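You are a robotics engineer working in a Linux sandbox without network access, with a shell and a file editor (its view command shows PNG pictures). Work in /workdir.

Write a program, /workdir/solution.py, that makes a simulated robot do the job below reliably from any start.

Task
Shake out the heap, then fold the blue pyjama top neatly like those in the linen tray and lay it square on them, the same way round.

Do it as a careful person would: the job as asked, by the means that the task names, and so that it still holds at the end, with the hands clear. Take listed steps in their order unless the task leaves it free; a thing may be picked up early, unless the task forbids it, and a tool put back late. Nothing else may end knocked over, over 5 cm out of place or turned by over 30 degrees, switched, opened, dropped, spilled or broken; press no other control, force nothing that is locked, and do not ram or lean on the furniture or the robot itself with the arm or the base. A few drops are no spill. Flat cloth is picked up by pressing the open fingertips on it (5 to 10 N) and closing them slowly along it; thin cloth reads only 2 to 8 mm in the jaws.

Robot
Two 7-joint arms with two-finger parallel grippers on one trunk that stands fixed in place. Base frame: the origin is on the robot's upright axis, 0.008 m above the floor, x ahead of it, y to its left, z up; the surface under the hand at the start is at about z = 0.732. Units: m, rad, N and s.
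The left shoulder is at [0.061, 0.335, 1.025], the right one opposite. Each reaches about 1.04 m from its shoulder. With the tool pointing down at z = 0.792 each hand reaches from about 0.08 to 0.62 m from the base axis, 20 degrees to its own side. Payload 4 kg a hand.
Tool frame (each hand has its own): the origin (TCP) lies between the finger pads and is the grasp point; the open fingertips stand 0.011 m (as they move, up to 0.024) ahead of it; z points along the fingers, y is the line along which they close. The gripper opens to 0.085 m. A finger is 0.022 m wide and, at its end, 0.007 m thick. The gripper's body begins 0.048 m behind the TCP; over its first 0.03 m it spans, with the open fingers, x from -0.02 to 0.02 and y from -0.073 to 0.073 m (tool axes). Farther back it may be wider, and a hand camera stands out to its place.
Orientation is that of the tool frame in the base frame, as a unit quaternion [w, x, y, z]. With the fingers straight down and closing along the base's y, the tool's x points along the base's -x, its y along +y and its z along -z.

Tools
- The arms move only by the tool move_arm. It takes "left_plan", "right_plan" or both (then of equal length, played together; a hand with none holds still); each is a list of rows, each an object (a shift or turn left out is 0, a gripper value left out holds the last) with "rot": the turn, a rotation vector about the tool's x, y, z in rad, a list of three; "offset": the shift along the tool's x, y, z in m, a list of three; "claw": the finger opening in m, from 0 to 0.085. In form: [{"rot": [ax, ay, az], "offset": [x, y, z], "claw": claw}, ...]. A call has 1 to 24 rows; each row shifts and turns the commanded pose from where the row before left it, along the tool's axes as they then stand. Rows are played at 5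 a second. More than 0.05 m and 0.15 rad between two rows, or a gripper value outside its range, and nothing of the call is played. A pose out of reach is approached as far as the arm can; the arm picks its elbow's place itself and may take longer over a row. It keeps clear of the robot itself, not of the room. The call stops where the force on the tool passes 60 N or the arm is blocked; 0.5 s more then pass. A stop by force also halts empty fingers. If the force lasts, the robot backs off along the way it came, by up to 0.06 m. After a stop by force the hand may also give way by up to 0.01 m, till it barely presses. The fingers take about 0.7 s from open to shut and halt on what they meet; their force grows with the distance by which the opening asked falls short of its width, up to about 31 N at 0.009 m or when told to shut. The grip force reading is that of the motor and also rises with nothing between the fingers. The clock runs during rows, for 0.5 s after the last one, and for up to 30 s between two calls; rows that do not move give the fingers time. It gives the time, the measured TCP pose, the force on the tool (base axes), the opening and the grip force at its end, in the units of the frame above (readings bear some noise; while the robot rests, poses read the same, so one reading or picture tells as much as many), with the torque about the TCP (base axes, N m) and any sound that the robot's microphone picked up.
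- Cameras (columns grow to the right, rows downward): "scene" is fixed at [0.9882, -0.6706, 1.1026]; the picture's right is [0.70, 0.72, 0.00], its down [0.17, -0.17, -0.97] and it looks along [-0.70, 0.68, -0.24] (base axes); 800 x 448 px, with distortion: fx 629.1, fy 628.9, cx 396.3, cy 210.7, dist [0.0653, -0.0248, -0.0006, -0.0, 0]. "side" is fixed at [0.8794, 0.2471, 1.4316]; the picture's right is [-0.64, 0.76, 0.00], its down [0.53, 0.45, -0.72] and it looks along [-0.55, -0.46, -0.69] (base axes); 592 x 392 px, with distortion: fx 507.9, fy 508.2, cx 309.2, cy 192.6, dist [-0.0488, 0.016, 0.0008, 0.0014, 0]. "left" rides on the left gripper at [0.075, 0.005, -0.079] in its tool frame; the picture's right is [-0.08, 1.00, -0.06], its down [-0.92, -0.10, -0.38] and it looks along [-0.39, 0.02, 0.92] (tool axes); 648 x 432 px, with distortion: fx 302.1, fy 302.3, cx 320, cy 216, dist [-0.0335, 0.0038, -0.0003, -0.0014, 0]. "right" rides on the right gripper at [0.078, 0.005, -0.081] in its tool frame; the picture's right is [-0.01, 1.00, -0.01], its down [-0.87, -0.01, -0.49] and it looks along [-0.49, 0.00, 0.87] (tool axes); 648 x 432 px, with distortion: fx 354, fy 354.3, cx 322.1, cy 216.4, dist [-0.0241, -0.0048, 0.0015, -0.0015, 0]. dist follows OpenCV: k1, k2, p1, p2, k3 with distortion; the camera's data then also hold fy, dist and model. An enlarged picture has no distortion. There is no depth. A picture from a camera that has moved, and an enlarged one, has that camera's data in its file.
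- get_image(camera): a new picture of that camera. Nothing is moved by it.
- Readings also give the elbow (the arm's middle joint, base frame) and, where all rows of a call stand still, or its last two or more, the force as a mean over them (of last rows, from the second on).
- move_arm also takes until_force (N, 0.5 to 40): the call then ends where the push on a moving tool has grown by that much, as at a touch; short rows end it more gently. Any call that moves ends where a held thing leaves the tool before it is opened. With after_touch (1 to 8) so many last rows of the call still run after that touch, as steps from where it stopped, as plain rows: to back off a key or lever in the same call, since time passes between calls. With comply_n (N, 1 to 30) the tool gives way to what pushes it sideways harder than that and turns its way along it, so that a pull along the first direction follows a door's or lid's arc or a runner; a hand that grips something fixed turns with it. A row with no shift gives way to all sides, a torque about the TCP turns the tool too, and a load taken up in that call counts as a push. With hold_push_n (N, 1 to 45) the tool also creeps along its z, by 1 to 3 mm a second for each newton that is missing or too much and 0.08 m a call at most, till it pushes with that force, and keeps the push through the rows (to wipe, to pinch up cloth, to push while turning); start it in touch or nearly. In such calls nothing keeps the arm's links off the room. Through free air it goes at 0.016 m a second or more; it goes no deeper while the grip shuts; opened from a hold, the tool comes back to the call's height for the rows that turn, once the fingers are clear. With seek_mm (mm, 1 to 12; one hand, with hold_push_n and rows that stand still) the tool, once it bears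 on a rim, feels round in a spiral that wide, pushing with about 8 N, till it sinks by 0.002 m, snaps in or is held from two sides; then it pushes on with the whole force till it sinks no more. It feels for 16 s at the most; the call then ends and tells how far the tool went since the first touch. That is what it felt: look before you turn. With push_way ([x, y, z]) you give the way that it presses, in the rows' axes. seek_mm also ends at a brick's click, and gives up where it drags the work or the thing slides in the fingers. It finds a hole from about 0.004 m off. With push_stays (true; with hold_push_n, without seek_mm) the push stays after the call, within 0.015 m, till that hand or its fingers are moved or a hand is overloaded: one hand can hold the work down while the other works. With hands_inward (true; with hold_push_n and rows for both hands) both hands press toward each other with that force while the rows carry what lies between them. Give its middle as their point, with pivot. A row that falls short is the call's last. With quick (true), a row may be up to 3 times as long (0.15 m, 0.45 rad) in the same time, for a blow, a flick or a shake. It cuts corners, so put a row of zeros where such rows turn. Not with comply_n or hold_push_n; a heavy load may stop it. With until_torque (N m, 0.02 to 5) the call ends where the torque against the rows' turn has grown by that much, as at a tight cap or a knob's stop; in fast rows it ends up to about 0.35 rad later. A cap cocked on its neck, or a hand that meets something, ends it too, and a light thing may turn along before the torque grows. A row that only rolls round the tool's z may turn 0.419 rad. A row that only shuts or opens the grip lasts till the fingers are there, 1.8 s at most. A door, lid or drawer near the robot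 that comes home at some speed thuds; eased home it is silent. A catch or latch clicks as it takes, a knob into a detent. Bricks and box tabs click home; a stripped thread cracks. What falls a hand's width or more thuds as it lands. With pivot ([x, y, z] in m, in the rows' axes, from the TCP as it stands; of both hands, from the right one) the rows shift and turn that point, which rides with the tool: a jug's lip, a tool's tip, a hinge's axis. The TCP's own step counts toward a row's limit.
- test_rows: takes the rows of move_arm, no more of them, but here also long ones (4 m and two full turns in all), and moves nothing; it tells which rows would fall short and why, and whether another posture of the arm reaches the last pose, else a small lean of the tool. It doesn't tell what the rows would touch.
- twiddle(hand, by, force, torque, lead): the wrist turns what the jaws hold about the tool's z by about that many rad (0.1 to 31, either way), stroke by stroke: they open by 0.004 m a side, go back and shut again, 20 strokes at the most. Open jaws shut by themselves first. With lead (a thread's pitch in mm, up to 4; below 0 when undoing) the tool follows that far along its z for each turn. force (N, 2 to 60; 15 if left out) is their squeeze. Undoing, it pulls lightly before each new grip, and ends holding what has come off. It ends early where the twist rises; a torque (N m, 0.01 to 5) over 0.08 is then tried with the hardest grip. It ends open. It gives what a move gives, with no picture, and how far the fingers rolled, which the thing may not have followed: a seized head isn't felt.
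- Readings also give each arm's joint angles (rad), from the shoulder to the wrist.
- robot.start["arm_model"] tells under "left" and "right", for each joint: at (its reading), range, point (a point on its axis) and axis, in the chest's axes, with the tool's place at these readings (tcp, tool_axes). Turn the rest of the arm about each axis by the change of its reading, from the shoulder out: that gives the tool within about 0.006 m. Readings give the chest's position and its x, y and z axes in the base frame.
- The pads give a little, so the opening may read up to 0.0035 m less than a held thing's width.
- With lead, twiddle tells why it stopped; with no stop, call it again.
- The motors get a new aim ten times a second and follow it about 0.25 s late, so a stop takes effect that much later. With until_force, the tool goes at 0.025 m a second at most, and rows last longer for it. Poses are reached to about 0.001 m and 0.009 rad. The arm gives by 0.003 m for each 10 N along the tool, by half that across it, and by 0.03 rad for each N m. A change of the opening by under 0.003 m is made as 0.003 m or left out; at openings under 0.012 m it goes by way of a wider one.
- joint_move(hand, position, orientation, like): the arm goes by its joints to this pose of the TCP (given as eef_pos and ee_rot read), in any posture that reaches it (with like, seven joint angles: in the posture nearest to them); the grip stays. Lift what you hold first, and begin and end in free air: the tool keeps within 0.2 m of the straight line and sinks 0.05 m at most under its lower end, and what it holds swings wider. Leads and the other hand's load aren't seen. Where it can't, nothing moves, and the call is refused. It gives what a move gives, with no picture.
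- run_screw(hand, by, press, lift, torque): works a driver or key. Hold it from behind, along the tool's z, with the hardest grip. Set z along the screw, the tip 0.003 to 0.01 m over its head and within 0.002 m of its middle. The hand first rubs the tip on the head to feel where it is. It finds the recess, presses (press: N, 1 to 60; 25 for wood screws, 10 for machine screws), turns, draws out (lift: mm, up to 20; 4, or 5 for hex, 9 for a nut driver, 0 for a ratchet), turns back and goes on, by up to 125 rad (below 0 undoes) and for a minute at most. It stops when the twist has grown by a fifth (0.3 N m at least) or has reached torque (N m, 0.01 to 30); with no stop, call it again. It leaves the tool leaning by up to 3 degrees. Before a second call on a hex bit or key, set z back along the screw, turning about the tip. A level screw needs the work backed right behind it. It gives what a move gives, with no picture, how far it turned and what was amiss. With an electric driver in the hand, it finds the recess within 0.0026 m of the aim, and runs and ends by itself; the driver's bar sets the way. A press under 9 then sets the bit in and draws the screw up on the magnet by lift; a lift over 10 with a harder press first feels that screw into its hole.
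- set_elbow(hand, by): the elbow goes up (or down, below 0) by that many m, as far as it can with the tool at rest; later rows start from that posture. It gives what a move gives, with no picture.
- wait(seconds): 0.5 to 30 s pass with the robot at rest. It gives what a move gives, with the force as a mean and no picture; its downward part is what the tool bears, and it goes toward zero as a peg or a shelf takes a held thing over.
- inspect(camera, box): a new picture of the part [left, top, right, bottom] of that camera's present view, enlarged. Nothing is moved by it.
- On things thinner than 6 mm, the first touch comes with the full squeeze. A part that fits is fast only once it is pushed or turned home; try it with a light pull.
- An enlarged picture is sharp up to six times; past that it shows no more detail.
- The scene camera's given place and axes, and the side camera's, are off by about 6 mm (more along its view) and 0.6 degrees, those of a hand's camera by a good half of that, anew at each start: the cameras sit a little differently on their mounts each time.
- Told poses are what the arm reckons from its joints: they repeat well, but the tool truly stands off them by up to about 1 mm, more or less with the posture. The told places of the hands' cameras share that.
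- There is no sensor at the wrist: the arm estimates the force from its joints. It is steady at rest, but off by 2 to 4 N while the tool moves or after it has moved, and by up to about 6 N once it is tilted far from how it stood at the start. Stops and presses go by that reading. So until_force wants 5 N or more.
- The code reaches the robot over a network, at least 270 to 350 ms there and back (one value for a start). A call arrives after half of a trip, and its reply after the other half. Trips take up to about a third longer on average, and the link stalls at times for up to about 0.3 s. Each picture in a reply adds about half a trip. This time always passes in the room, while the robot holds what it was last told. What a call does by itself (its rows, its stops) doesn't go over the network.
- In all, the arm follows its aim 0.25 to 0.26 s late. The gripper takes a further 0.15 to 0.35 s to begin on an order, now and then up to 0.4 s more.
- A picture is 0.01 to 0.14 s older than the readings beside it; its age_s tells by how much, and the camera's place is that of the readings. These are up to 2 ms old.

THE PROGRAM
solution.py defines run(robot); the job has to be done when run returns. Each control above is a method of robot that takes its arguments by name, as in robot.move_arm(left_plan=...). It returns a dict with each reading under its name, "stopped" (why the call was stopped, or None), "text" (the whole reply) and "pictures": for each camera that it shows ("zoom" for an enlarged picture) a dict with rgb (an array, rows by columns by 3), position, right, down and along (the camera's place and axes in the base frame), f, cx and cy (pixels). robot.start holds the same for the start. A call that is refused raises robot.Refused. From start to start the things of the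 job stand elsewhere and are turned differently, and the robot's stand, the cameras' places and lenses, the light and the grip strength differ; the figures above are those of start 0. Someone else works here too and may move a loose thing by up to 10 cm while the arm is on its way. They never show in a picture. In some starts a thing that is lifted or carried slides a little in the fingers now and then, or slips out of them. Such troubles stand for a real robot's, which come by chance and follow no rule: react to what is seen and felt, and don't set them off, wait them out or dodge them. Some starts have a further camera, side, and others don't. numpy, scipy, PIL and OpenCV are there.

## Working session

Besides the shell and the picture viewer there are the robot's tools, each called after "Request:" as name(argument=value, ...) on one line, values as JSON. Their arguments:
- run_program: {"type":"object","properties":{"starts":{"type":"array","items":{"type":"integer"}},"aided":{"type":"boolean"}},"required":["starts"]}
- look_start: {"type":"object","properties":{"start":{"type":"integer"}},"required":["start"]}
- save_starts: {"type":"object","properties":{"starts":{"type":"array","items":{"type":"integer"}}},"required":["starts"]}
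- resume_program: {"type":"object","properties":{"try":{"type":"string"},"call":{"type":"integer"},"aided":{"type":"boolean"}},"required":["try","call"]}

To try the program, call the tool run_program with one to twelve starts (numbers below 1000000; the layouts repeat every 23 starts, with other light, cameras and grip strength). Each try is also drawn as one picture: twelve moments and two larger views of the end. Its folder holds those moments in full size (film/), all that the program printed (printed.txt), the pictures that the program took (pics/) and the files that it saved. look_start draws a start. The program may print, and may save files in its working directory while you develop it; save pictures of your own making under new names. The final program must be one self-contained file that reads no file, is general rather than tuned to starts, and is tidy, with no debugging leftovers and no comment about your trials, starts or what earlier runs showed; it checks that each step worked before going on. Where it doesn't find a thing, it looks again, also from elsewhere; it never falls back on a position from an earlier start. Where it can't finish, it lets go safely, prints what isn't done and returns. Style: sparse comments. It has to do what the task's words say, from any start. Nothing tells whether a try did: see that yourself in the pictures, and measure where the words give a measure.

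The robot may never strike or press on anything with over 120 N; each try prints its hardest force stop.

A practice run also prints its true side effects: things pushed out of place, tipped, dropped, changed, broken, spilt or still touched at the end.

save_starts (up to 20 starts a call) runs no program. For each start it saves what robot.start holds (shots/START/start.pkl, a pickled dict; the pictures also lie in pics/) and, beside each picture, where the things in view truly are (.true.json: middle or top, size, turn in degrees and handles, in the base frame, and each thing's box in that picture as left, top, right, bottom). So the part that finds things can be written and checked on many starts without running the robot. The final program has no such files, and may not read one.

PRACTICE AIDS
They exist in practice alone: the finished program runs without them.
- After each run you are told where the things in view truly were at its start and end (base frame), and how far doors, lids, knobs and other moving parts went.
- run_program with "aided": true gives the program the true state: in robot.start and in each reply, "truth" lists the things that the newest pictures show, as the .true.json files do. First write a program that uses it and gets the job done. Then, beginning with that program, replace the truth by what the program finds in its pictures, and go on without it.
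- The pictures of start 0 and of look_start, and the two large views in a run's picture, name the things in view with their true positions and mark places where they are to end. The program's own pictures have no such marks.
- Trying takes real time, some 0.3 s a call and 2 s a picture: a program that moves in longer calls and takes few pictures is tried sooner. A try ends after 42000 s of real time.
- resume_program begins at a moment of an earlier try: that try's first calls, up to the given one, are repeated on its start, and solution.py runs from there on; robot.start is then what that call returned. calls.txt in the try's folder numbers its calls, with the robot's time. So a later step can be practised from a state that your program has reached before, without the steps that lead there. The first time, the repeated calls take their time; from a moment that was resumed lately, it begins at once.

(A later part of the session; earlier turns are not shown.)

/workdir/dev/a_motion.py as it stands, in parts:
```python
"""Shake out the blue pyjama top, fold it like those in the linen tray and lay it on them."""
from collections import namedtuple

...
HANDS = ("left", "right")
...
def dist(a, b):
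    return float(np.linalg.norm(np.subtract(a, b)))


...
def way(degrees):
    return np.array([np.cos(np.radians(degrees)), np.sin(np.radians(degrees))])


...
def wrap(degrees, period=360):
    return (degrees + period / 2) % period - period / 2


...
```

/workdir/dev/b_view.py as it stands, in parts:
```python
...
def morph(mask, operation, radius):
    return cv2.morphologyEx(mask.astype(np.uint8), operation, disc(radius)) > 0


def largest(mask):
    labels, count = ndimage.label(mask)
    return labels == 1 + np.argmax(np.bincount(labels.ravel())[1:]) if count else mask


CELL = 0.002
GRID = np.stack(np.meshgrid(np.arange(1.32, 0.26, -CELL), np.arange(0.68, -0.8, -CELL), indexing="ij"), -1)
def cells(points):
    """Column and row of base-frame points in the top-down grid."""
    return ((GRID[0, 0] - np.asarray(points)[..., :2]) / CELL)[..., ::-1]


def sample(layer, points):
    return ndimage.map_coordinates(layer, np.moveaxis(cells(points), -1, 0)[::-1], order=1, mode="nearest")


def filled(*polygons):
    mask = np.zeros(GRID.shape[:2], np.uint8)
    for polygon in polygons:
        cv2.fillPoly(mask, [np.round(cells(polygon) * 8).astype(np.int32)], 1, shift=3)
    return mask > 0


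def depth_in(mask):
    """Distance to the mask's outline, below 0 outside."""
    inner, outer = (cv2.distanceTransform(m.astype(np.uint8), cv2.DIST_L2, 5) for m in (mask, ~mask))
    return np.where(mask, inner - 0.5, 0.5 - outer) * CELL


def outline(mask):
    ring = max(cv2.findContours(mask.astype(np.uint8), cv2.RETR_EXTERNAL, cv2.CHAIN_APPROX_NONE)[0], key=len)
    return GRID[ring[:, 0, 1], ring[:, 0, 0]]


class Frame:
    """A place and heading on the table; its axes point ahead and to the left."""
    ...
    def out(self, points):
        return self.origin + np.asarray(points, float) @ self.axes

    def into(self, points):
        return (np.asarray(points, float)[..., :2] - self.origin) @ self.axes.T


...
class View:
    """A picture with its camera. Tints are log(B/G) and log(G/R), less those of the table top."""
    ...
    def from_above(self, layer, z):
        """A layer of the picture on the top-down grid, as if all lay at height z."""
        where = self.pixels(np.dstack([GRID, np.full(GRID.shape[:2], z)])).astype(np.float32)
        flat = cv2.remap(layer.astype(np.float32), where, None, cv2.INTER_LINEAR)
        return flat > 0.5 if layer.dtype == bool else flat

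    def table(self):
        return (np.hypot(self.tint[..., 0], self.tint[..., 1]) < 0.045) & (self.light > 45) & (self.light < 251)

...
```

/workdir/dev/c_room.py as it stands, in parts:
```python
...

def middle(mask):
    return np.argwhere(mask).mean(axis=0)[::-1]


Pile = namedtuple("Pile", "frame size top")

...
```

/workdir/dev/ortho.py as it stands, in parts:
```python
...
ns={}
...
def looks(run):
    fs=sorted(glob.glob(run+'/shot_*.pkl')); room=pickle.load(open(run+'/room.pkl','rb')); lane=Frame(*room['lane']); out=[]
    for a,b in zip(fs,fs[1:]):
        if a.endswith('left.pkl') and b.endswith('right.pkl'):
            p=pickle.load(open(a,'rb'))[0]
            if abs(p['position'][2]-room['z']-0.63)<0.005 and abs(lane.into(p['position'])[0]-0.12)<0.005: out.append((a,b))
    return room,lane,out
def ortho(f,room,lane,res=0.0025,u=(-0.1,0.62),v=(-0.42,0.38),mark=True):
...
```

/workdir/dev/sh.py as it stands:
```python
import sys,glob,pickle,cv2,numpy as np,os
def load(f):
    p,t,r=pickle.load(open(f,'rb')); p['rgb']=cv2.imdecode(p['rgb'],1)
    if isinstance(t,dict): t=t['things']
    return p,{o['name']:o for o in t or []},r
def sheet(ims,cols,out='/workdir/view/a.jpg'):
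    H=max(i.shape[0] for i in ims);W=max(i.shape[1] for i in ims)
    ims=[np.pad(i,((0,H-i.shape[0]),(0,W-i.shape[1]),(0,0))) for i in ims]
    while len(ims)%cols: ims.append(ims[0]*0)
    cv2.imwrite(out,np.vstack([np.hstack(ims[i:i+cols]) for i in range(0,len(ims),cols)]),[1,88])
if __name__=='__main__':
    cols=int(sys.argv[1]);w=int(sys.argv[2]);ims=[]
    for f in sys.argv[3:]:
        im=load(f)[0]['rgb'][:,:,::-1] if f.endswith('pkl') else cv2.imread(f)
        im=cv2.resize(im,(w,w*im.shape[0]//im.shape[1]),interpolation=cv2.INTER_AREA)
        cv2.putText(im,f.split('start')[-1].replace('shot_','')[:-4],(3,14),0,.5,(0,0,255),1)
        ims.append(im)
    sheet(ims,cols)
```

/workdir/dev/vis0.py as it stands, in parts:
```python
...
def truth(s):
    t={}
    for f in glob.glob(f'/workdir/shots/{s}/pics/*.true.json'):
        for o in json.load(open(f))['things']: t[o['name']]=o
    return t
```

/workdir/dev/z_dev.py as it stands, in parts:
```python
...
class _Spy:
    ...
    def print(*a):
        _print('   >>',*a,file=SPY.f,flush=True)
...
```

View /workdir/view/a.jpg

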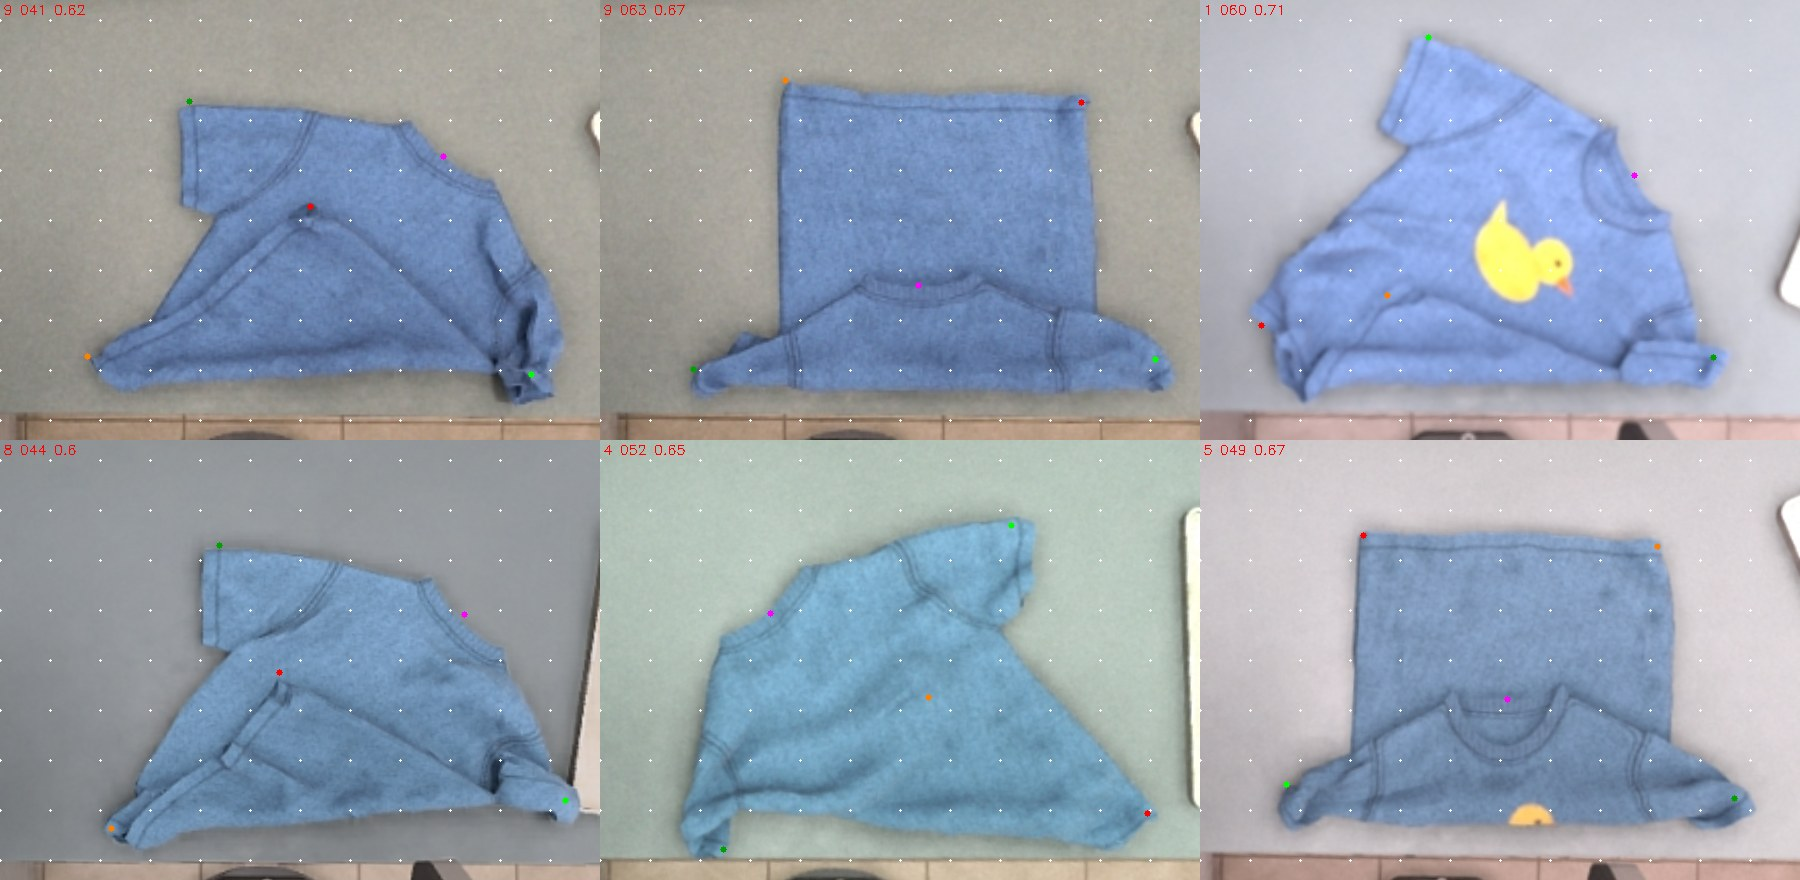

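```bash
cd /workdir/dev; tail -3 ../runs/002_start0/log.txt | cut -c1-120; tail -3 ../runs/002_start0/printed.txt | cut -c1-200; tail -2 ../runs/002_start0/calls.txt; tail -2 ../runs/003_start0/log.txt | cut -c1-120; F=""; for s in 0 1 2 3 4 5 6 7 8 9 10 11; do f=$(ls ../runs/006_start$s/shot_*scene.pkl | tail -1); n=$(basename $f | cut -d_ -f2); m=$(printf %03d $((10#$n-1))); F="$F $f ../runs/006_start$s/shot_${m}_left.pkl"; done; python3 sh.py 6 320 $F
```

```text
   truth {'centre': [0.552, -0.108, 1.047], 'corners': [[0.604, -0.151, 1.033], [0.604, -0.058, 0.927], [0.49, -0.046, 1.035], [0.477, -0.139, 1.093]], 'top_z': 1.164, 'own_corners': [[0.599, -0.069, 
   truth {'centre': [0.552, -0.108, 1.047], 'corners': [[0.604, -0.151, 1.033], [0.604, -0.059, 0.927], [0.49, -0.046, 1.035], [0.477, -0.139, 1.093]], 'top_z': 1.164, 'own_corners': [[0.599, -0.069, 
   truth {'centre': [0.552, -0.109, 1.047], 'corners': [[0.604, -0.152, 1.034], [0.604, -0.06, 0.927], [0.49, -0.046, 1.035], [0.477, -0.139, 1.093]], 'top_z': 1.164, 'own_corners': [[0.599, -0.071, 0
11 20.4 s get_image
12 20.9 s get_imagetail: cannot open '../runs/002_start0/log.txt' for reading: No such file or directory
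tail: cannot open '../runs/003_start0/log.txt' for reading: No such file or directory
```

View /workdir/view/a.jpg

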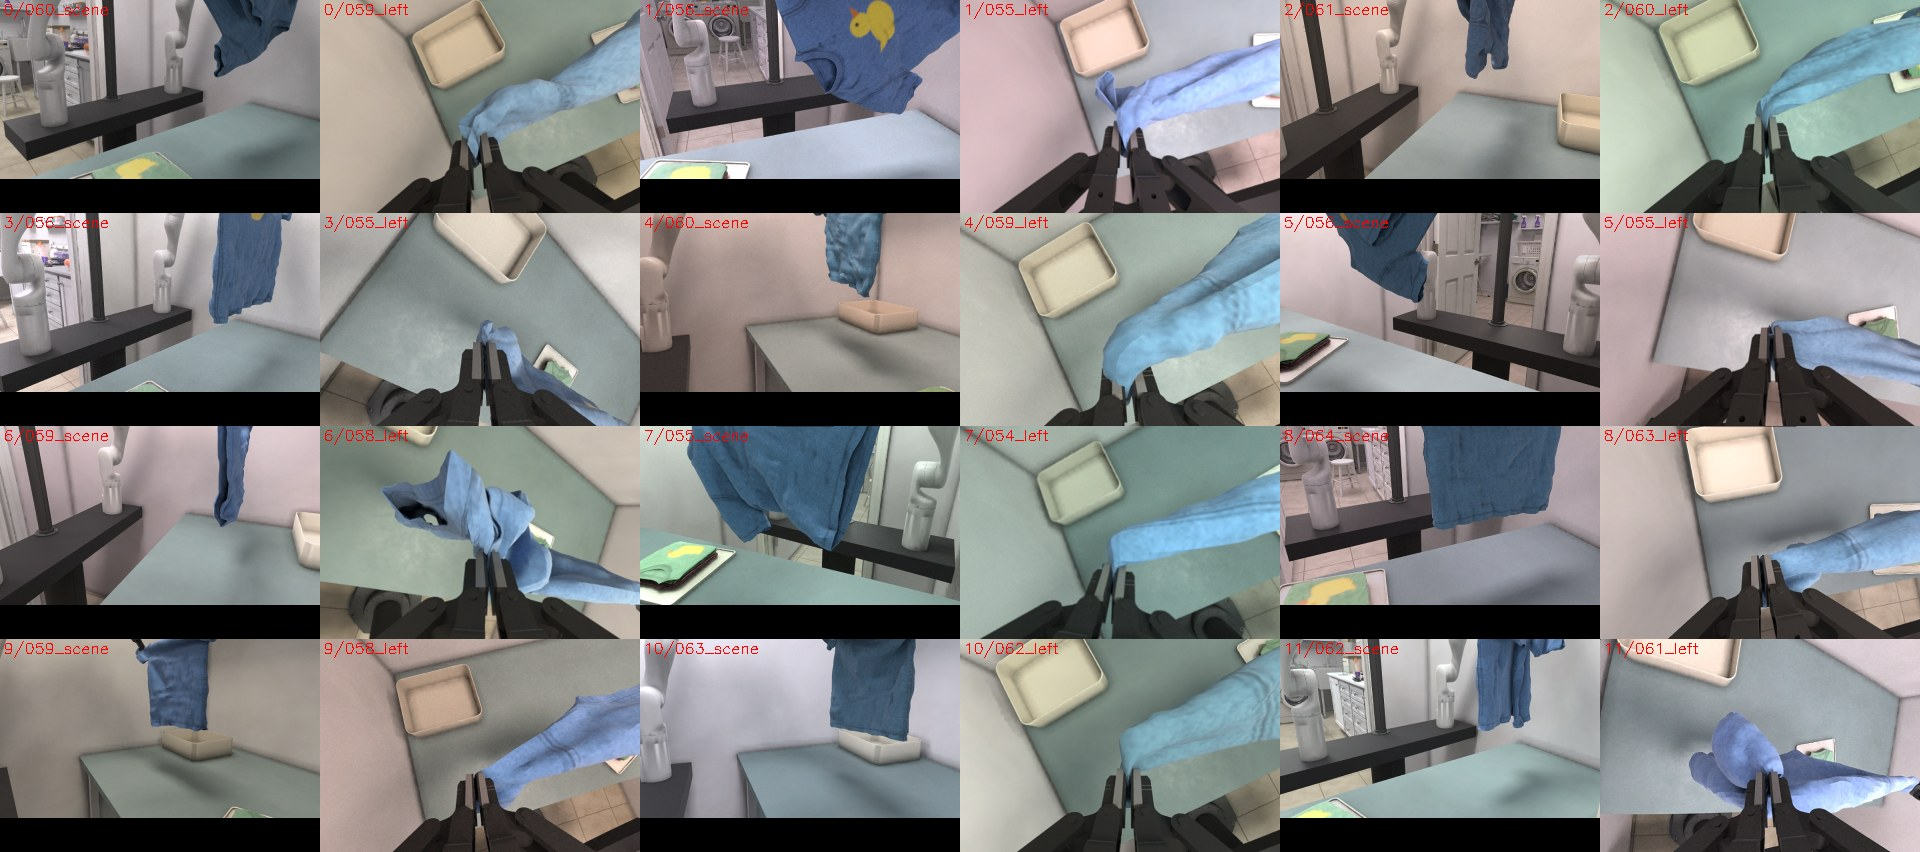

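```bash
cd /workdir/dev; cat vis0.py mock.py t5.py; python3 - <<'E'
from vis0 import *
import pickle,os
np.set_printoptions(precision=3,suppress=True)
for s in range(20):
    T=truth(s); g=[o for n,o in T.items() if 'green' in n]
    if not g: print(s,'none'); continue
    g=g[0]
    if s==0: print(g)
    c=np.array(g.get('centre',g.get('middle'))[:2]); k=[k for k in g if 'turn' in k or 'yaw' in k][0]; h=np.radians(g[k]+90)
    a=np.array([np.cos(h),np.sin(h)]); l=np.array([-a[1],a[0]]); S=np.array([0.061,0.335])
    f='../runs/006_start%d/room.pkl'%s
    lane=pickle.load(open(f,'rb'))['lane'] if os.path.exists(f) else ''
    print(s,c,round(np.degrees(h)),np.array(g['size']),'near %.2f far %.2f'%(np.linalg.norm(c-0.1*a+0.06*l-S),np.linalg.norm(c+0.11*a+0.06*l-S)),lane)
E
```

```text
import numpy as np, cv2, pickle, json, glob
def project(p,P):
    d=np.asarray(P,float)-p['position']
    z=d@p['along']; zz=np.maximum(z,1e-3)
    x=d@p['right']/zz; y=d@p['down']/zz
    k=p.get('dist'); r2=x*x+y*y
    if k is not None:
        s=1+k[0]*r2+k[1]*r2*r2
        x,y=x*s+2*k[2]*x*y+k[3]*(r2+2*x*x), y*s+k[2]*(r2+2*y*y)+2*k[3]*x*y
    u=p['f']*x+p['cx']; v=p.get('fy',p['f'])*y+p['cy']
    bad=(z<0.01)|(r2>2.6)
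    return np.where(bad,-1e4,u),np.where(bad,-1e4,v)
def ortho(p,z,x0=0.1,x1=1.3,y0=-1.0,y1=0.8,res=0.004):
    X,Y=np.meshgrid(np.arange(x1,x0,-res),np.arange(y1,y0,-res),indexing='ij')
    u,v=project(p,np.stack([X,Y,np.full_like(X,z)],-1))
    return cv2.remap(p['rgb'],u.astype('f4'),v.astype('f4'),cv2.INTER_LINEAR)
def truth(s):
    t={}
    for f in glob.glob(f'/workdir/shots/{s}/pics/*.true.json'):
        for o in json.load(open(f))['things']: t[o['name']]=o
    return t
"""Kinematic stand-in for the robot: renders a flat scene; catches code errors and reach problems."""
import numpy as np, cv2, pickle, sys
from scipy.spatial.transform import Rotation
import vis0
class Mock:
    class Refused(Exception): pass
    def __init__(s,ns,start,corner):
        s.ns=ns; s.start=pickle.load(open(f'/workdir/shots/{start}/start.pkl','rb')); s.things=vis0.truth(start)
        s.arms={h:ns['Arm'](s.start,h) for h in ns['HANDS']}; s.q={h:np.array(s.start[h+'_joint angles']) for h in s.arms}
        s.w={h:0.085 for h in s.arms}; s.t=0; s.start['stopped']=None
    def state(s,stopped=None):
        r={'stopped':stopped,'time':s.t,'text':''}
        for h,a in s.arms.items():
            p,R,P,_=a.forward(s.q[h])
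            r.update({h+'_eef_pos':p,h+'_ee_rot':np.roll(Rotation.from_matrix(R).as_quat(),1),h+'_width':max(s.w[h],.003),h+'_joint angles':s.q[h],h+'_contact_force':[0,0,0],h+'_elbow':P[3]})
        return r
    def joint_move(s,hand,position,orientation,like):
        s.q[hand]=np.array(like); return s.state()
    def get_image(s,camera): return {'pictures':{camera:s.start['pictures'][camera]},'stopped':None}
    def move_arm(s,**k):
        for h,a in s.arms.items():
            p,R,_,_=a.forward(s.q[h]); plan=k.get(h+'_plan',[]); assert len(plan)<=24
            for row in plan:
                m=3 if k.get('quick') else 1
                assert np.linalg.norm(row['offset'])<=.05*m and np.linalg.norm(row['rot'])<=.15*m,row
                p=p+R@row['offset'];R=R@s.ns['turn'](row['rot']); s.q[h],e=a.solve(s.q[h],p,R); s.w[h]=row.get('claw',s.w[h])
        s.t+=0.9+0.2*max(len(k.get(h+'_plan',[])) for h in s.arms)
        return s.state()
ROOMS={0:([.416,.463],-3),13:([.341,.55],5.75),5:([.4,.475],1),9:([.461,.458],-6.25)}
def make(ns,cls,st):
    m=Mock(ns,st,None); b=ns[cls](m); F=ns['Frame']
    b.corner=F(*ROOMS[st]); b.depth=.8; b.wall_gap=lambda p:-b.corner.into(p)[:,1]
    o=m.things['folded green pyjama top']; b.z=o['foot_top_z'][1]-.046
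    b.pile=ns['Pile'](F(o['centre'],o['yaw']+90),np.array([.213,.177]),b.z+.043)
    for h,y in (('right',-.25),('left',.2)): b.unwind(h,*b.eye(h,[.56,y,1.45],12)[:2])
    b.find_lane(None); b.go(b.overview()); return b
from mock import *
import time,traceback
np.set_printoptions(precision=2,suppress=True,linewidth=200)
ns={}; exec(''.join(open(f).read() for f in ['a_motion.py','b_view.py','c_room.py','d_hands.py']),ns); ns['print']=lambda *a:0
rng=np.random.default_rng(0)
for st in ROOMS:
    b=make(ns,'Hands',st)
    for i in range(60):
        ns['VAR']=i; p,q=[b.lane.out([rng.uniform(.04,.45),rng.uniform(-.22,.22)]) for _ in 'ab']
        if p[1]<q[1]: p,q=q,p
        if np.linalg.norm(p-q)<.2: continue
        pl={'left':p,'right':q} if i>15 else {['left','right'][i%2]:q}
        t=time.time()
        try:
            c,poses=b.plan_pinch(pl)
            if c>=1: print(st,i,'unreachable',p,q); continue
            b.pinch(poses); legs=b.spread() if i>15 else b.trail(list(pl)[0]); b.go(*legs,b.overview()); [b.unwind(h,b.pos(h),b.rot(h)) for h in ('left','right')]
            0 and print(st,i,'ok',round(time.time()-t,1),b.joints('left'),b.joints('right'))
        except ns['Stuck']:
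            print(st,i,b.tightest,[(f.name,f.lineno) for f in traceback.extract_tb(sys.exc_info()[2])][1:-1],p,q,b.joints('left'),b.joints('right')); b=make(ns,'Hands',st)
{'name': 'folded green pyjama top', 'centre': [0.614, -0.355, 0.768], 'size': [0.189, 0.229, 0.021], 'yaw': -100.0, 'tilt': 0, 'foot_top_z': [0.757, 0.778], 'box': [-20, 226, 88, 352]}
0 [ 0.614 -0.355] -10 [0.189 0.229 0.021] near 0.77 far 0.93 (array([0.396, 0.075]), np.float64(-3.0))
1 [ 0.601 -0.392] -22 [0.189 0.229 0.021] near 0.79 far 0.97 (array([0.397, 0.061]), np.float64(-1.25))
2 [ 0.619 -0.458] -11 [0.189 0.229 0.021] near 0.86 far 1.01 (array([ 0.389, -0.018]), np.float64(-3.25))
3 [ 0.635 -0.352] -4 [0.189 0.229 0.021] near 0.78 far 0.94 (array([0.39 , 0.069]), np.float64(-3.0))
4 [ 0.608 -0.401] 2 [0.189 0.229 0.021] near 0.81 far 0.94 (array([0.41 , 0.012]), np.float64(-0.5))
5 [ 0.676 -0.424] 25 [0.189 0.229 0.021] near 0.90 far 0.95 (array([0.408, 0.021]), np.float64(1.0))
6 [ 0.664 -0.447] -3 [0.189 0.229 0.021] near 0.88 far 1.02 (array([ 0.408, -0.034]), np.float64(0.0))
7 [ 0.645 -0.318] 12 [0.189 0.229 0.021] near 0.78 far 0.89 (array([0.401, 0.076]), np.float64(5.75))
8 [ 0.563 -0.381] -11 [0.189 0.229 0.021] near 0.76 far 0.92 (array([0.405, 0.049]), np.float64(-3.5))
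9 [ 0.584 -0.491] 22 [0.189 0.229 0.021] near 0.90 far 0.95 (array([ 0.41 , -0.007]), np.float64(-6.25))
10 none
11 [ 0.575 -0.434] 14 [0.189 0.229 0.021] near 0.84 far 0.91 (array([0.4  , 0.023]), np.float64(-3.25))
12 [ 0.629 -0.476] -27 [0.189 0.229 0.021] near 0.87 far 1.06 
13 [ 0.705 -0.36 ] -15 [0.189 0.229 0.021] near 0.83 far 1.01 
14 [ 0.628 -0.378] -26 [0.189 0.229 0.021] near 0.79 far 0.99 
15 [ 0.637 -0.364] -1 [0.189 0.229 0.021] near 0.80 far 0.94 
16 [ 0.663 -0.348] -3 [0.189 0.229 0.021] near 0.80 far 0.95 
17 [ 0.647 -0.482] -6 [0.189 0.229 0.021] near 0.89 far 1.04 
18 [ 0.632 -0.445] -22 [0.189 0.229 0.021] near 0.85 far 1.03 
19 none
```

```bash
cd /workdir/dev; cat > b2_shirt.py <<'E'


# A flat top, from its middle: toward the collar, and to the left.
COLLAR, SHOULDER, CUFF_TOP, CUFF_END, ARMPIT, HEM = np.array(
    [[0.207, 0.054], [0.164, 0.134], [0.091, 0.25], [0.012, 0.193], [0.022, 0.159], [-0.207, 0.153]])
MIRROR = np.array([1, -1])
HALF = np.array([[0.195, 0.02], COLLAR, SHOULDER, CUFF_TOP, CUFF_END, ARMPIT, HEM])
PATTERN = np.vstack([HALF, HALF[::-1] * MIRROR])
PATTERN_RING = np.vstack([np.linspace(a, b, int(dist(a, b) / 0.02) + 1, endpoint=False)
                          for a, b in zip(PATTERN, np.roll(PATTERN, -1, axis=0))])
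PATTERN_SPOT = np.array([0.8, 0.0])
PATTERN_DEPTH = depth_in(filled(PATTERN + PATTERN_SPOT))


class Lie:
    """How the top lies: its pattern, turned over once beyond a straight crease."""

    def __init__(self, values, misfit=0.0):
        x, y, head, self.scale, normal, self.offset = values
        self.frame, self.normal, self.misfit = Frame([x, y], head), way(normal), misfit

    def beyond(self, points):
        return np.asarray(points) @ self.normal - self.offset

    def across(self, points):
        return points - 2 * self.beyond(points)[..., None] * self.normal

    def place(self, points):
        return self.frame.out(self.scale * (points - 2 * np.maximum(self.beyond(points), 0)[..., None] * self.normal))

    def depth(self, places):
        points = self.frame.into(places) / self.scale
        layers = [sample(PATTERN_DEPTH, p + PATTERN_SPOT) for p in (points, self.across(points))]
        return np.minimum(-self.beyond(points), np.maximum(*layers))

    def bare(self, point):
        """Whether no distant part of the top lies on or under a point of it."""
        return abs(self.beyond(point)) < 0.035 or sample(PATTERN_DEPTH, self.across(point[None]) + PATTERN_SPOT)[0] < -0.015


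def polar(mask):
    """Spectrum round the middle of a coarse mask, scaled so that products are areas in cells."""
    rings = cv2.warpPolar(mask.astype(np.float32), (24, 72), middle(mask).tolist(), 48, cv2.INTER_LINEAR + cv2.WARP_FILL_OUTLIERS)
    return np.fft.rfft(rings * np.sqrt(np.arange(24) * 4 * np.radians(5)), axis=0)


@functools.lru_cache(None)
def creased_shapes():
    creases = [(normal, offset) for normal in range(0, 360, 10) for offset in np.arange(0, 0.24, 0.015)]
    spectra = []
    for crease in creases:
        lie = Lie([*PATTERN_SPOT, 0, 1, *crease])
        spectra.append(polar(lie.depth(GRID[100:420:4, 180:500:4]) > 0))
    return creases, np.array(spectra)


def fit_lie(mask, guess, free):
    ring, inside = outline(mask), depth_in(mask)
    ring = ring[np.linspace(0, len(ring) - 1, 120).astype(int)]

    def misses(values):
        lie = Lie([*values, *guess[free:]])
        return np.r_[lie.depth(ring), np.minimum(sample(inside, lie.place(PATTERN_RING)), 0), 0.5 * (lie.scale - 1)]

    best = optimize.least_squares(misses, guess[:free], x_scale=[1, 1, 200, 4, 200, 1][:free], max_nfev=15)
    return Lie([*best.x, *guess[free:]], np.sqrt(2 * best.cost / len(ring)))


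def flat_lie(mask):
    centre = GRID[mask].mean(axis=0)
    return min((fit_lie(mask, [*centre, head, 1, 0, 1], 4) for head in range(0, 360, 45)), key=lambda lie: lie.misfit)


def creased_lie(mask):
    creases, spectra = creased_shapes()
    overlap = np.fft.irfft((polar(mask[::4, ::4]) * spectra.conj()).sum(axis=2), axis=1)
    own = np.fft.irfft((np.abs(spectra) ** 2).sum(axis=2), axis=1)[:, 0]
    centre, lies, tried = GRID[mask].mean(axis=0), [], []
    for i in np.argsort(own - 2 * overlap.max(axis=1)):
        normal, offset = creases[i]
        if any(abs(wrap(normal - n)) < 15 and abs(offset - o) < 0.035 for n, o in tried):
            continue
        tried.append(creases[i])
        values = [*PATTERN_SPOT, -5.0 * overlap[i].argmax(), 1, normal, offset]
        coarse = GRID[::5, ::5]
        values[:2] = PATTERN_SPOT + centre - coarse[Lie(values).depth(coarse) > 0].mean(axis=0)
        lies.append(fit_lie(mask, values, 6))
        if len(lies) == 10:
            break
    return min(lies, key=lambda lie: lie.misfit)
E
sed -i 's/^from collections import namedtuple/import functools\nfrom collections import namedtuple/' a_motion.py
cat > sights.py <<'E'
from ortho import *
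exec(open('/workdir/dev/b2_shirt.py').read(),ns)
globals().update({k:v for k,v in ns.items() if not k.startswith('__')})
def sight(pair,room):
    masks,marks,seen=[],[],[]; z=room['z']
    for hand,f in zip(HANDS,pair):
        view=View(load(f)[0],room['tints'][hand])
        blue, yellow = view.blue(), view.yellow()
        labels, _ = ndimage.label(morph(yellow, cv2.MORPH_DILATE, 3))
        mark = np.isin(labels, labels[(labels > 0) & morph(morph(blue, cv2.MORPH_OPEN, 1), cv2.MORPH_DILATE, 1)])
        fingers = morph((view.light < 75) & ~blue & ~view.table(), cv2.MORPH_OPEN, 4)
        seen.append(view.from_above(~morph(fingers, cv2.MORPH_DILATE, 14) | blue, z + 0.006))
        masks.append(view.from_above(blue | mark & ~view.table(), z + 0.006))
    mask = (masks[0] | masks[1]) & (masks[0] | ~seen[0]) & (masks[1] | ~seen[1])
    return ndimage.binary_fill_holes(largest(morph(mask, cv2.MORPH_OPEN, 2)))
def draw(im,lane,pts,col,res=0.0025,u=(-0.1,0.62),v=(-0.42,0.38),closed=True):
    a=lane.into(np.array(pts)); p=np.c_[(v[1]-a[:,1])/res,(u[1]-a[:,0])/res]
    if closed: cv2.polylines(im,[np.round(p*8).astype(np.int32)],True,col,1,cv2.LINE_AA,3)
    else:
        for q in p: cv2.circle(im,tuple(int(x) for x in q),6,col,2)
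E
cat > t6.py <<'E'
from sights import *
import time
ims=[]
for s in range(12):
    room,lane,L=looks('../runs/006_start%d'%s)
    for pair in (L[-2:] if s<8 else L[-3:] if s==11 else L[-3:-1]) + ([L[-3]] if s in(0,1,4,5,6) else []):
        m=sight(pair,room); t=time.time(); lie=creased_lie(m); t=time.time()-t
        im=ortho(pair[0],room,lane); draw(im,lane,outline(m),(255,255,255)); draw(im,lane,lie.place(PATTERN_RING),(0,255,255))
        draw(im,lane,lie.place(np.array([HEM,HEM*MIRROR])),(0,0,255),closed=False)
        cv2.putText(im,'mis %.1f sc %.2f t %.1f'%(lie.misfit*1000,lie.scale,t),(3,280),0,.5,(0,255,255),1); ims.append(im)
sheet(ims,6)
E
python3 t6.py
```

```text
Traceback (most recent call last):
  File "/workdir/dev/t6.py", line 7, in <module>
    m=sight(pair,room); t=time.time(); lie=creased_lie(m); t=time.time()-t
                                           ~~~~~~~~~~~^^^
  File "<string>", line 75, in creased_lie
  File "<string>", line 53, in creased_shapes
  File "<string>", line 43, in polar
NameError: name 'middle' is not defined
```

View /workdir/view/a.jpg

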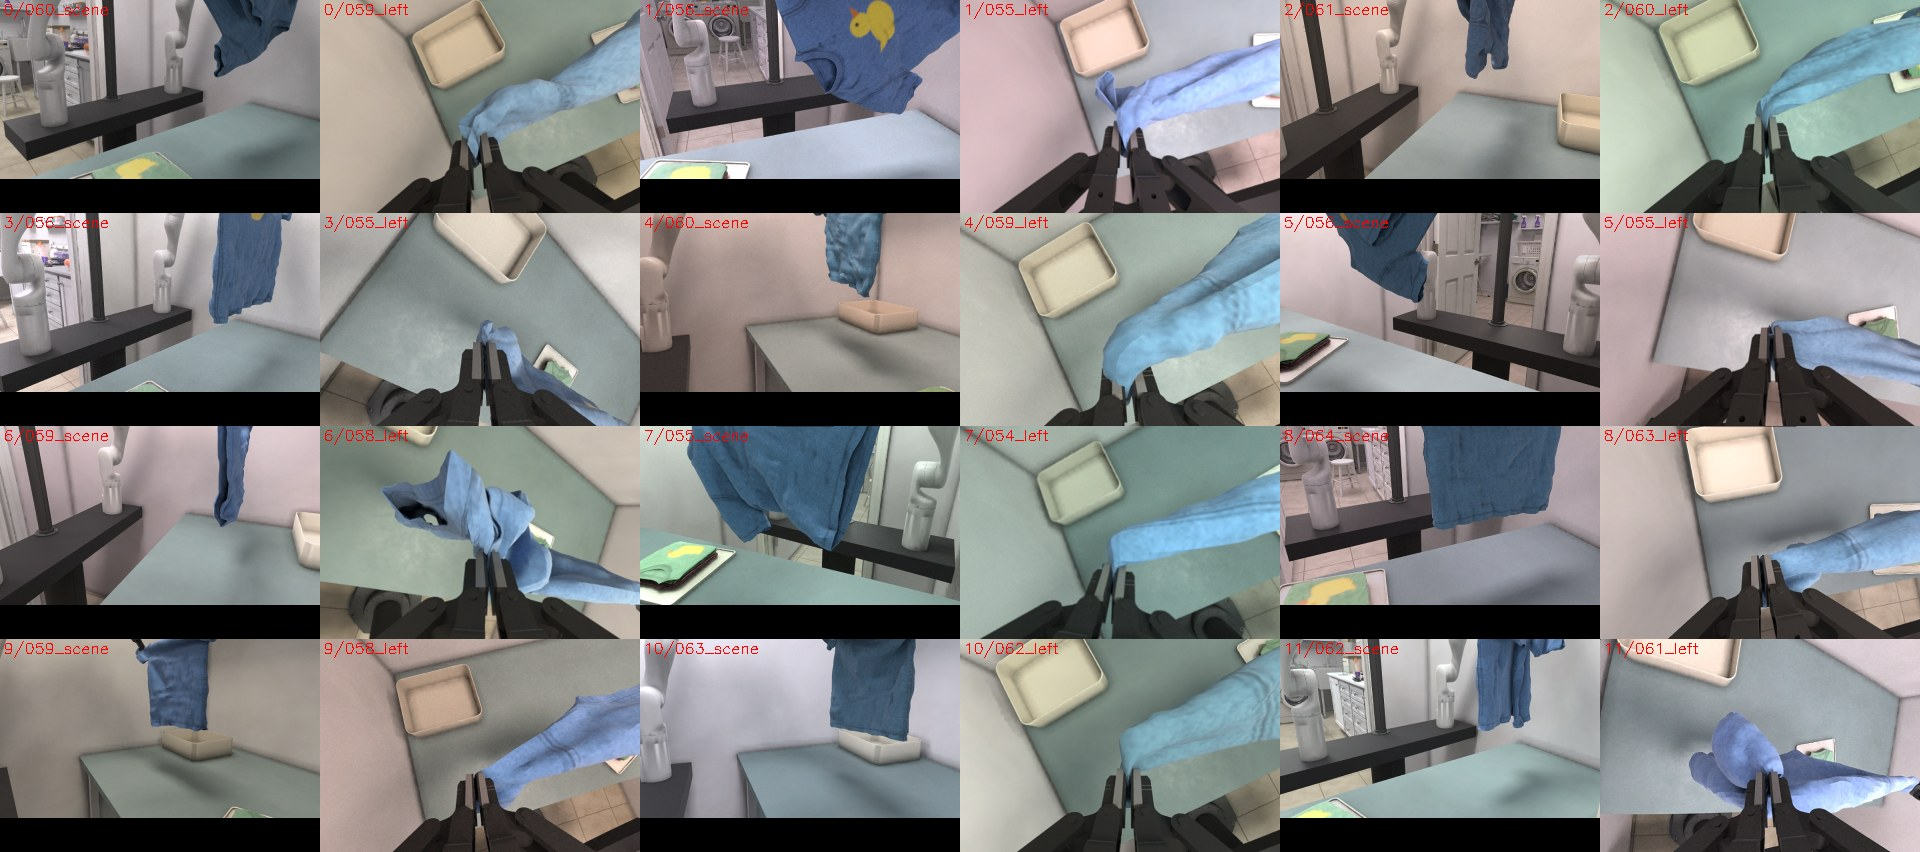

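```bash
cd /workdir/dev; python3 - <<'E'
c=open('c_room.py').read()
m='''def middle(mask):
    return np.argwhere(mask).mean(axis=0)[::-1]


'''
c=c.replace(m,''); open('c_room.py','w').write(c)
b=open('b_view.py').read().replace('CELL = 0.002',m+'CELL = 0.002'); open('b_view.py','w').write(b)
E
python3 t6.py
```

```text
(no output)
```

View /workdir/view/a.jpg

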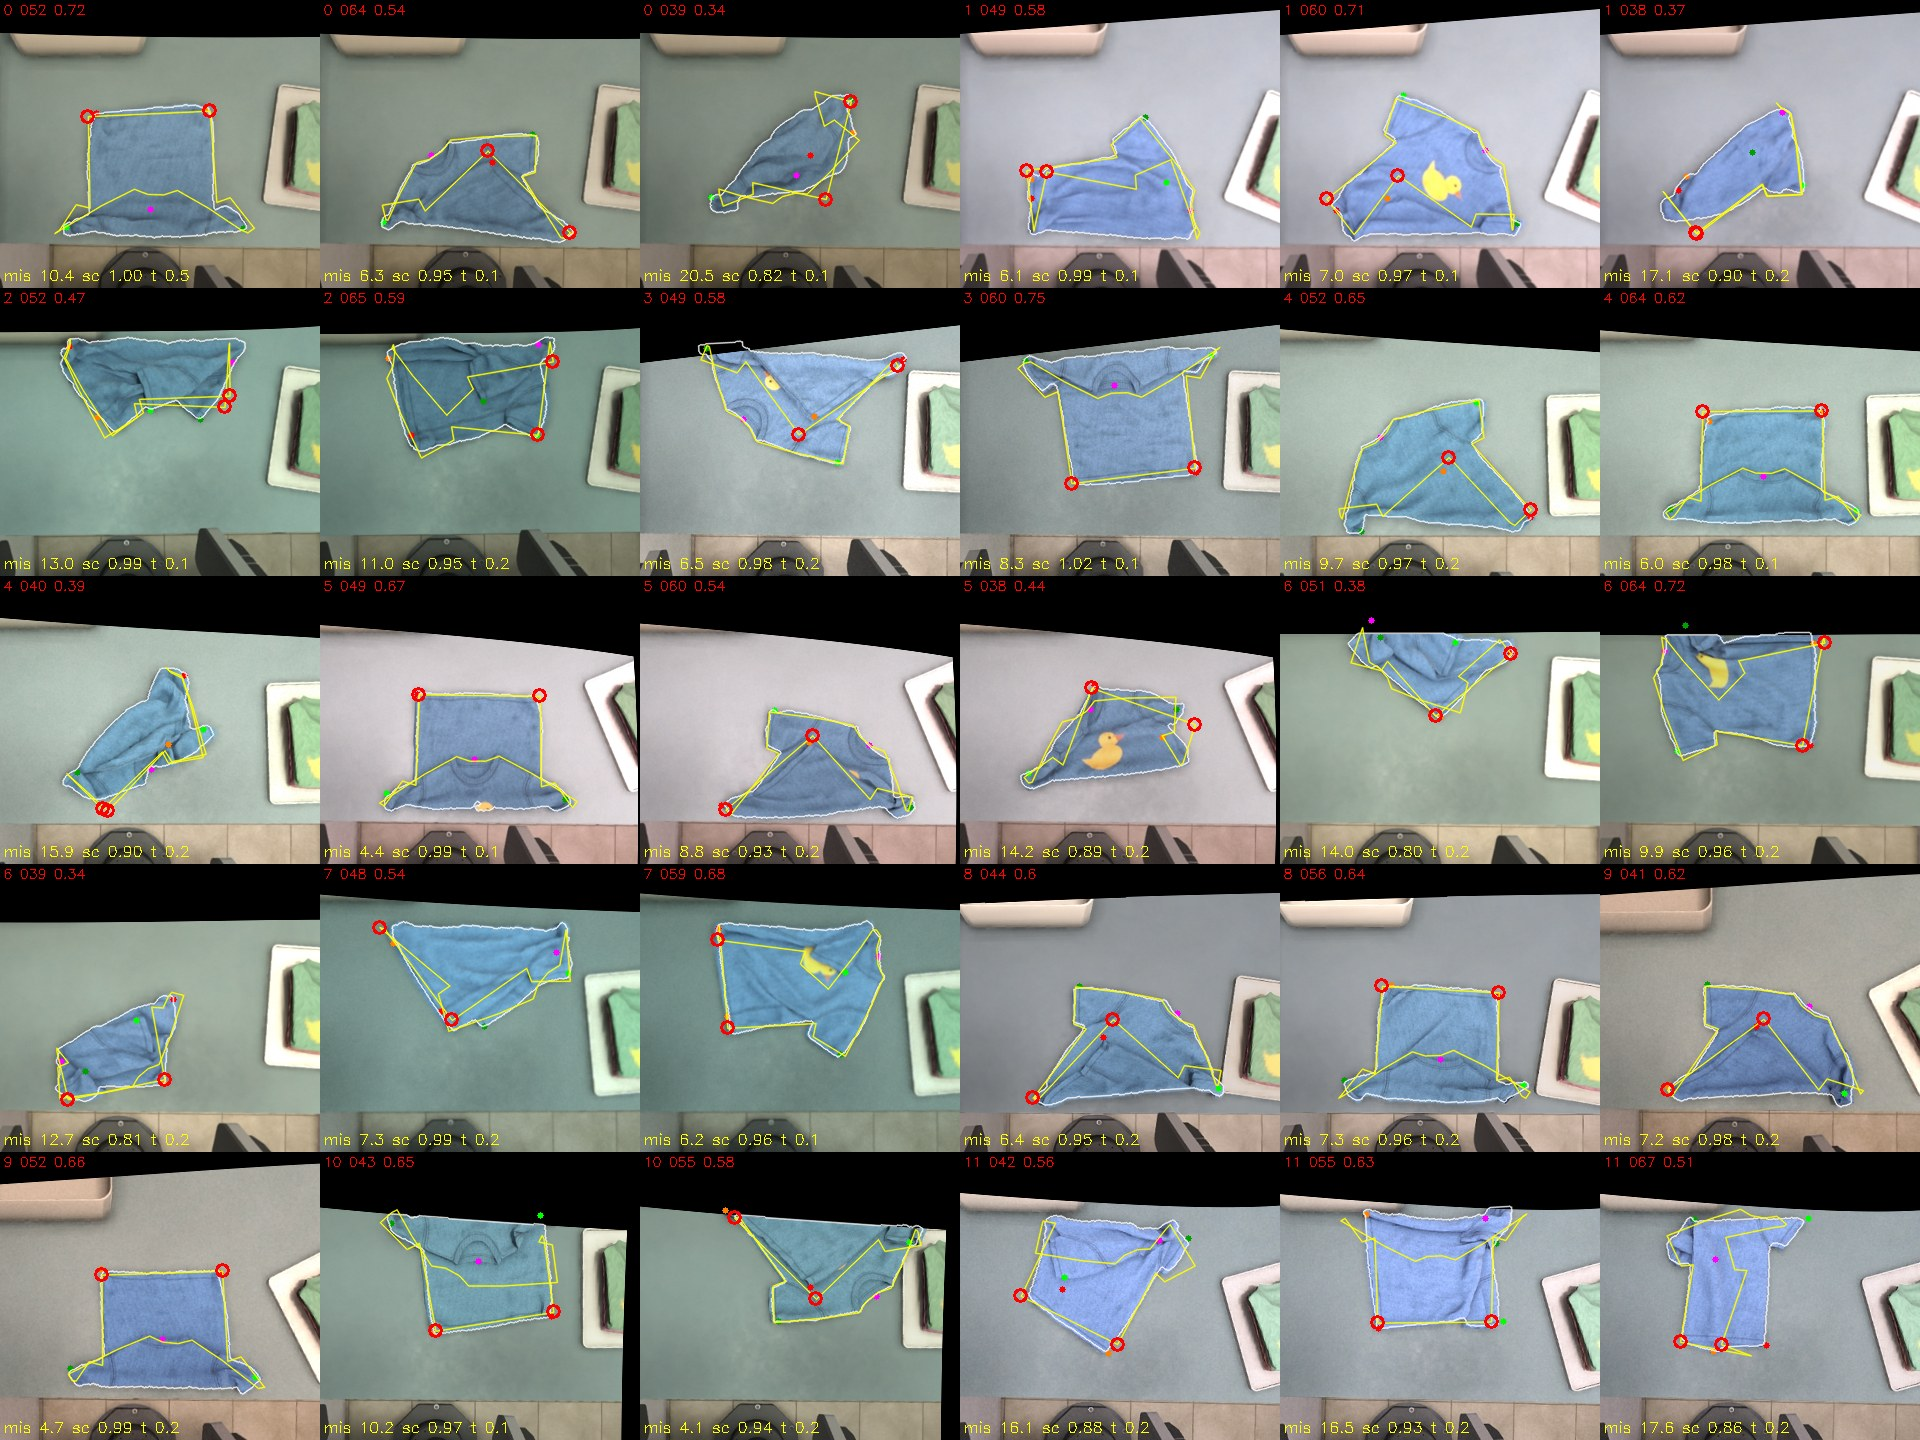

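```bash
cd /workdir/dev; python3 - <<'E'
import re
for s in range(12):
    L=[l for l in open(f'../runs/006_start{s}/log.txt') if l.startswith('#')]; out=[]; pt=0
    for i,l in enumerate(L):
        m=re.search(r't=([\d.]+)',l)
        if not m: continue
        t=float(m.group(1)); w=[float(x) for x in re.findall(r' w([\d.-]+)',l)]; pw=[float(x) for x in re.findall(r' w([\d.-]+)',L[i-1])]
        if t>66 and w and pw and max(w)<20 and min(pw)>30:
            F=[x.split()[2] for x in re.findall(r'F\[([^\]]+)\]',l)]; nw=re.findall(r' w([\d.-]+)',L[i+1])
            out.append('%.0fs %s>%s F%s'%(t-pt,'/'.join(map(str,w)),'/'.join(nw),'/'.join(F)))
        pt=t
    print(s,' | '.join(out))
E
python3 - <<'E'
import pickle,numpy as np
s=pickle.load(open('/workdir/shots/0/start.pkl','rb')); print(s['arm_model']['left']['range'], s['arm_model']['right']['range'])
E
grep -h '!!' ../runs/006_start*/log.txt | sed 's/[0-9.]\+/N/g' | sort | uniq -c | sort -rn | cut -c1-220
```

```text
0 8s 7.3>4.4 F9.8 | 4s 3.3>2.9 F3. | 9s 8.4/8.4>7.9/5.3 F0.4/3.6 | 9s 8.4/4.4>8.4/4.4 F0.9/1.4
1 8s 6.8>6.0 F7.1 | 8s 8.0>6.8 F7.4 | 8s 8.4/8.0>6.8/6.8 F7.2/7.3 | 8s 5.6/5.6>5.6/5.2 F7.2/6.5
2 9s 6.7>4.1 F9.8 | 9s 6.7>2.9 F4.9 | 8s 8.1/2.9>5.2/2.9 F4.2/2.3 | 5s 2.9/3.5>2.9/3.5 F0./2.3
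3 8s 5.2>3.2 F6.5 | 8s 5.2>3.2 F7.7 | 9s 4.8/4.4>4.8/4.0 F7./6.2 | 8s 2.4/4.8>2.4/4.8 F7.4/6.7
4 8s 6.5>4.7 F2.1 | 8s 6.5>3.5 F4.7 | 9s 6.7/7.5>6.5/4.0 F8.3/4.3 | 9s 4.0/4.7>4.0/3.2 F1.3/2.2
5 8s 5.6>5.3 F5.7 | 4s 4.8>4.3 F6.7 | 8s 4.3/4.8>4.3/4.8 F6.9/7.8 | 9s 4.3/4.0>2.9/4.0 F7.3/7.7
6 8s 7.2>0.0 F7.1 | 4s 3.9>3.9 F4.4 | 14s 6.3/7.5>6.0/4.5 F14.3/6.6 | 5s 3.3/3.3>2.7/3.3 F4.6/1.2
7 8s 5.9>4.7 F7.6 | 8s 5.9>5.6 F6.8 | 4s 2.8/4.3>2.8/4.0 F7.9/7.4 | 9s 5.3/3.1>3.1/3.1 F6.9/6.5
8 5s 2.7>2.7 F-0.1 | 4s 5.3/4.9>4.9/4.9 F3.1/-0.2 | 4s 3.0/10.3>3.0/4.6 F-2.3/15.7 | 9s 2.7/8.0>2.7/4.2 F0./5.3
9 8s 6.2>5.9 F6.5 | 9s 4.7/7.4>3.9/7.0 F7./6.4 | 8s 3.5/3.1>3.5/3.1 F7.3/9.7 | 9s 2.7/6.2>2.7/5.5 F7.3/7.2
10 9s 6.8>4.4 F3.5 | 14s 3.6/4.4>3.6/4.4 F-1.6/-1.6 | 13s 2.7/7.1>2.7/6.0 F-1./1.5 | 5s 3.6/12.4>3.6/8.3 F0.5/11.
11 4s 8.0>7.2 F8.6 | 8s 4.4/6.4>4.0/6.0 F6.2/7. | 8s 4.4/8.8>4.0/7.6 F6.9/6.8 | 8s 4.4/2.8>4.0/2.8 F7.8/8.2
[[-3.05433, 3.05433], [-2.19911, 2.19911], [-3.05433, 3.05433], [0.03491, 2.53073], [-3.05433, 3.05433], [-2.04204, 2.04204], [-3.05433, 3.05433]] [[-3.05433, 3.05433], [-2.19911, 2.19911], [-3.05433, 3.05433], [0.03491, 2.53073], [-3.05433, 3.05433], [-2.04204, 2.04204], [-3.05433, 3.05433]]
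     21       !! stopped in row N (right hand): the force on the tool changed by as much as was asked; the commanded pose now lies on the row's line, as far along as the tool got
     19       !! stopped in row N (left hand): the force on the tool changed by as much as was asked; the commanded pose now lies on the row's line, as far along as the tool got
      1       !! stopped in row N (right hand): the held thing left the tool; the commanded pose is now the measured one
```

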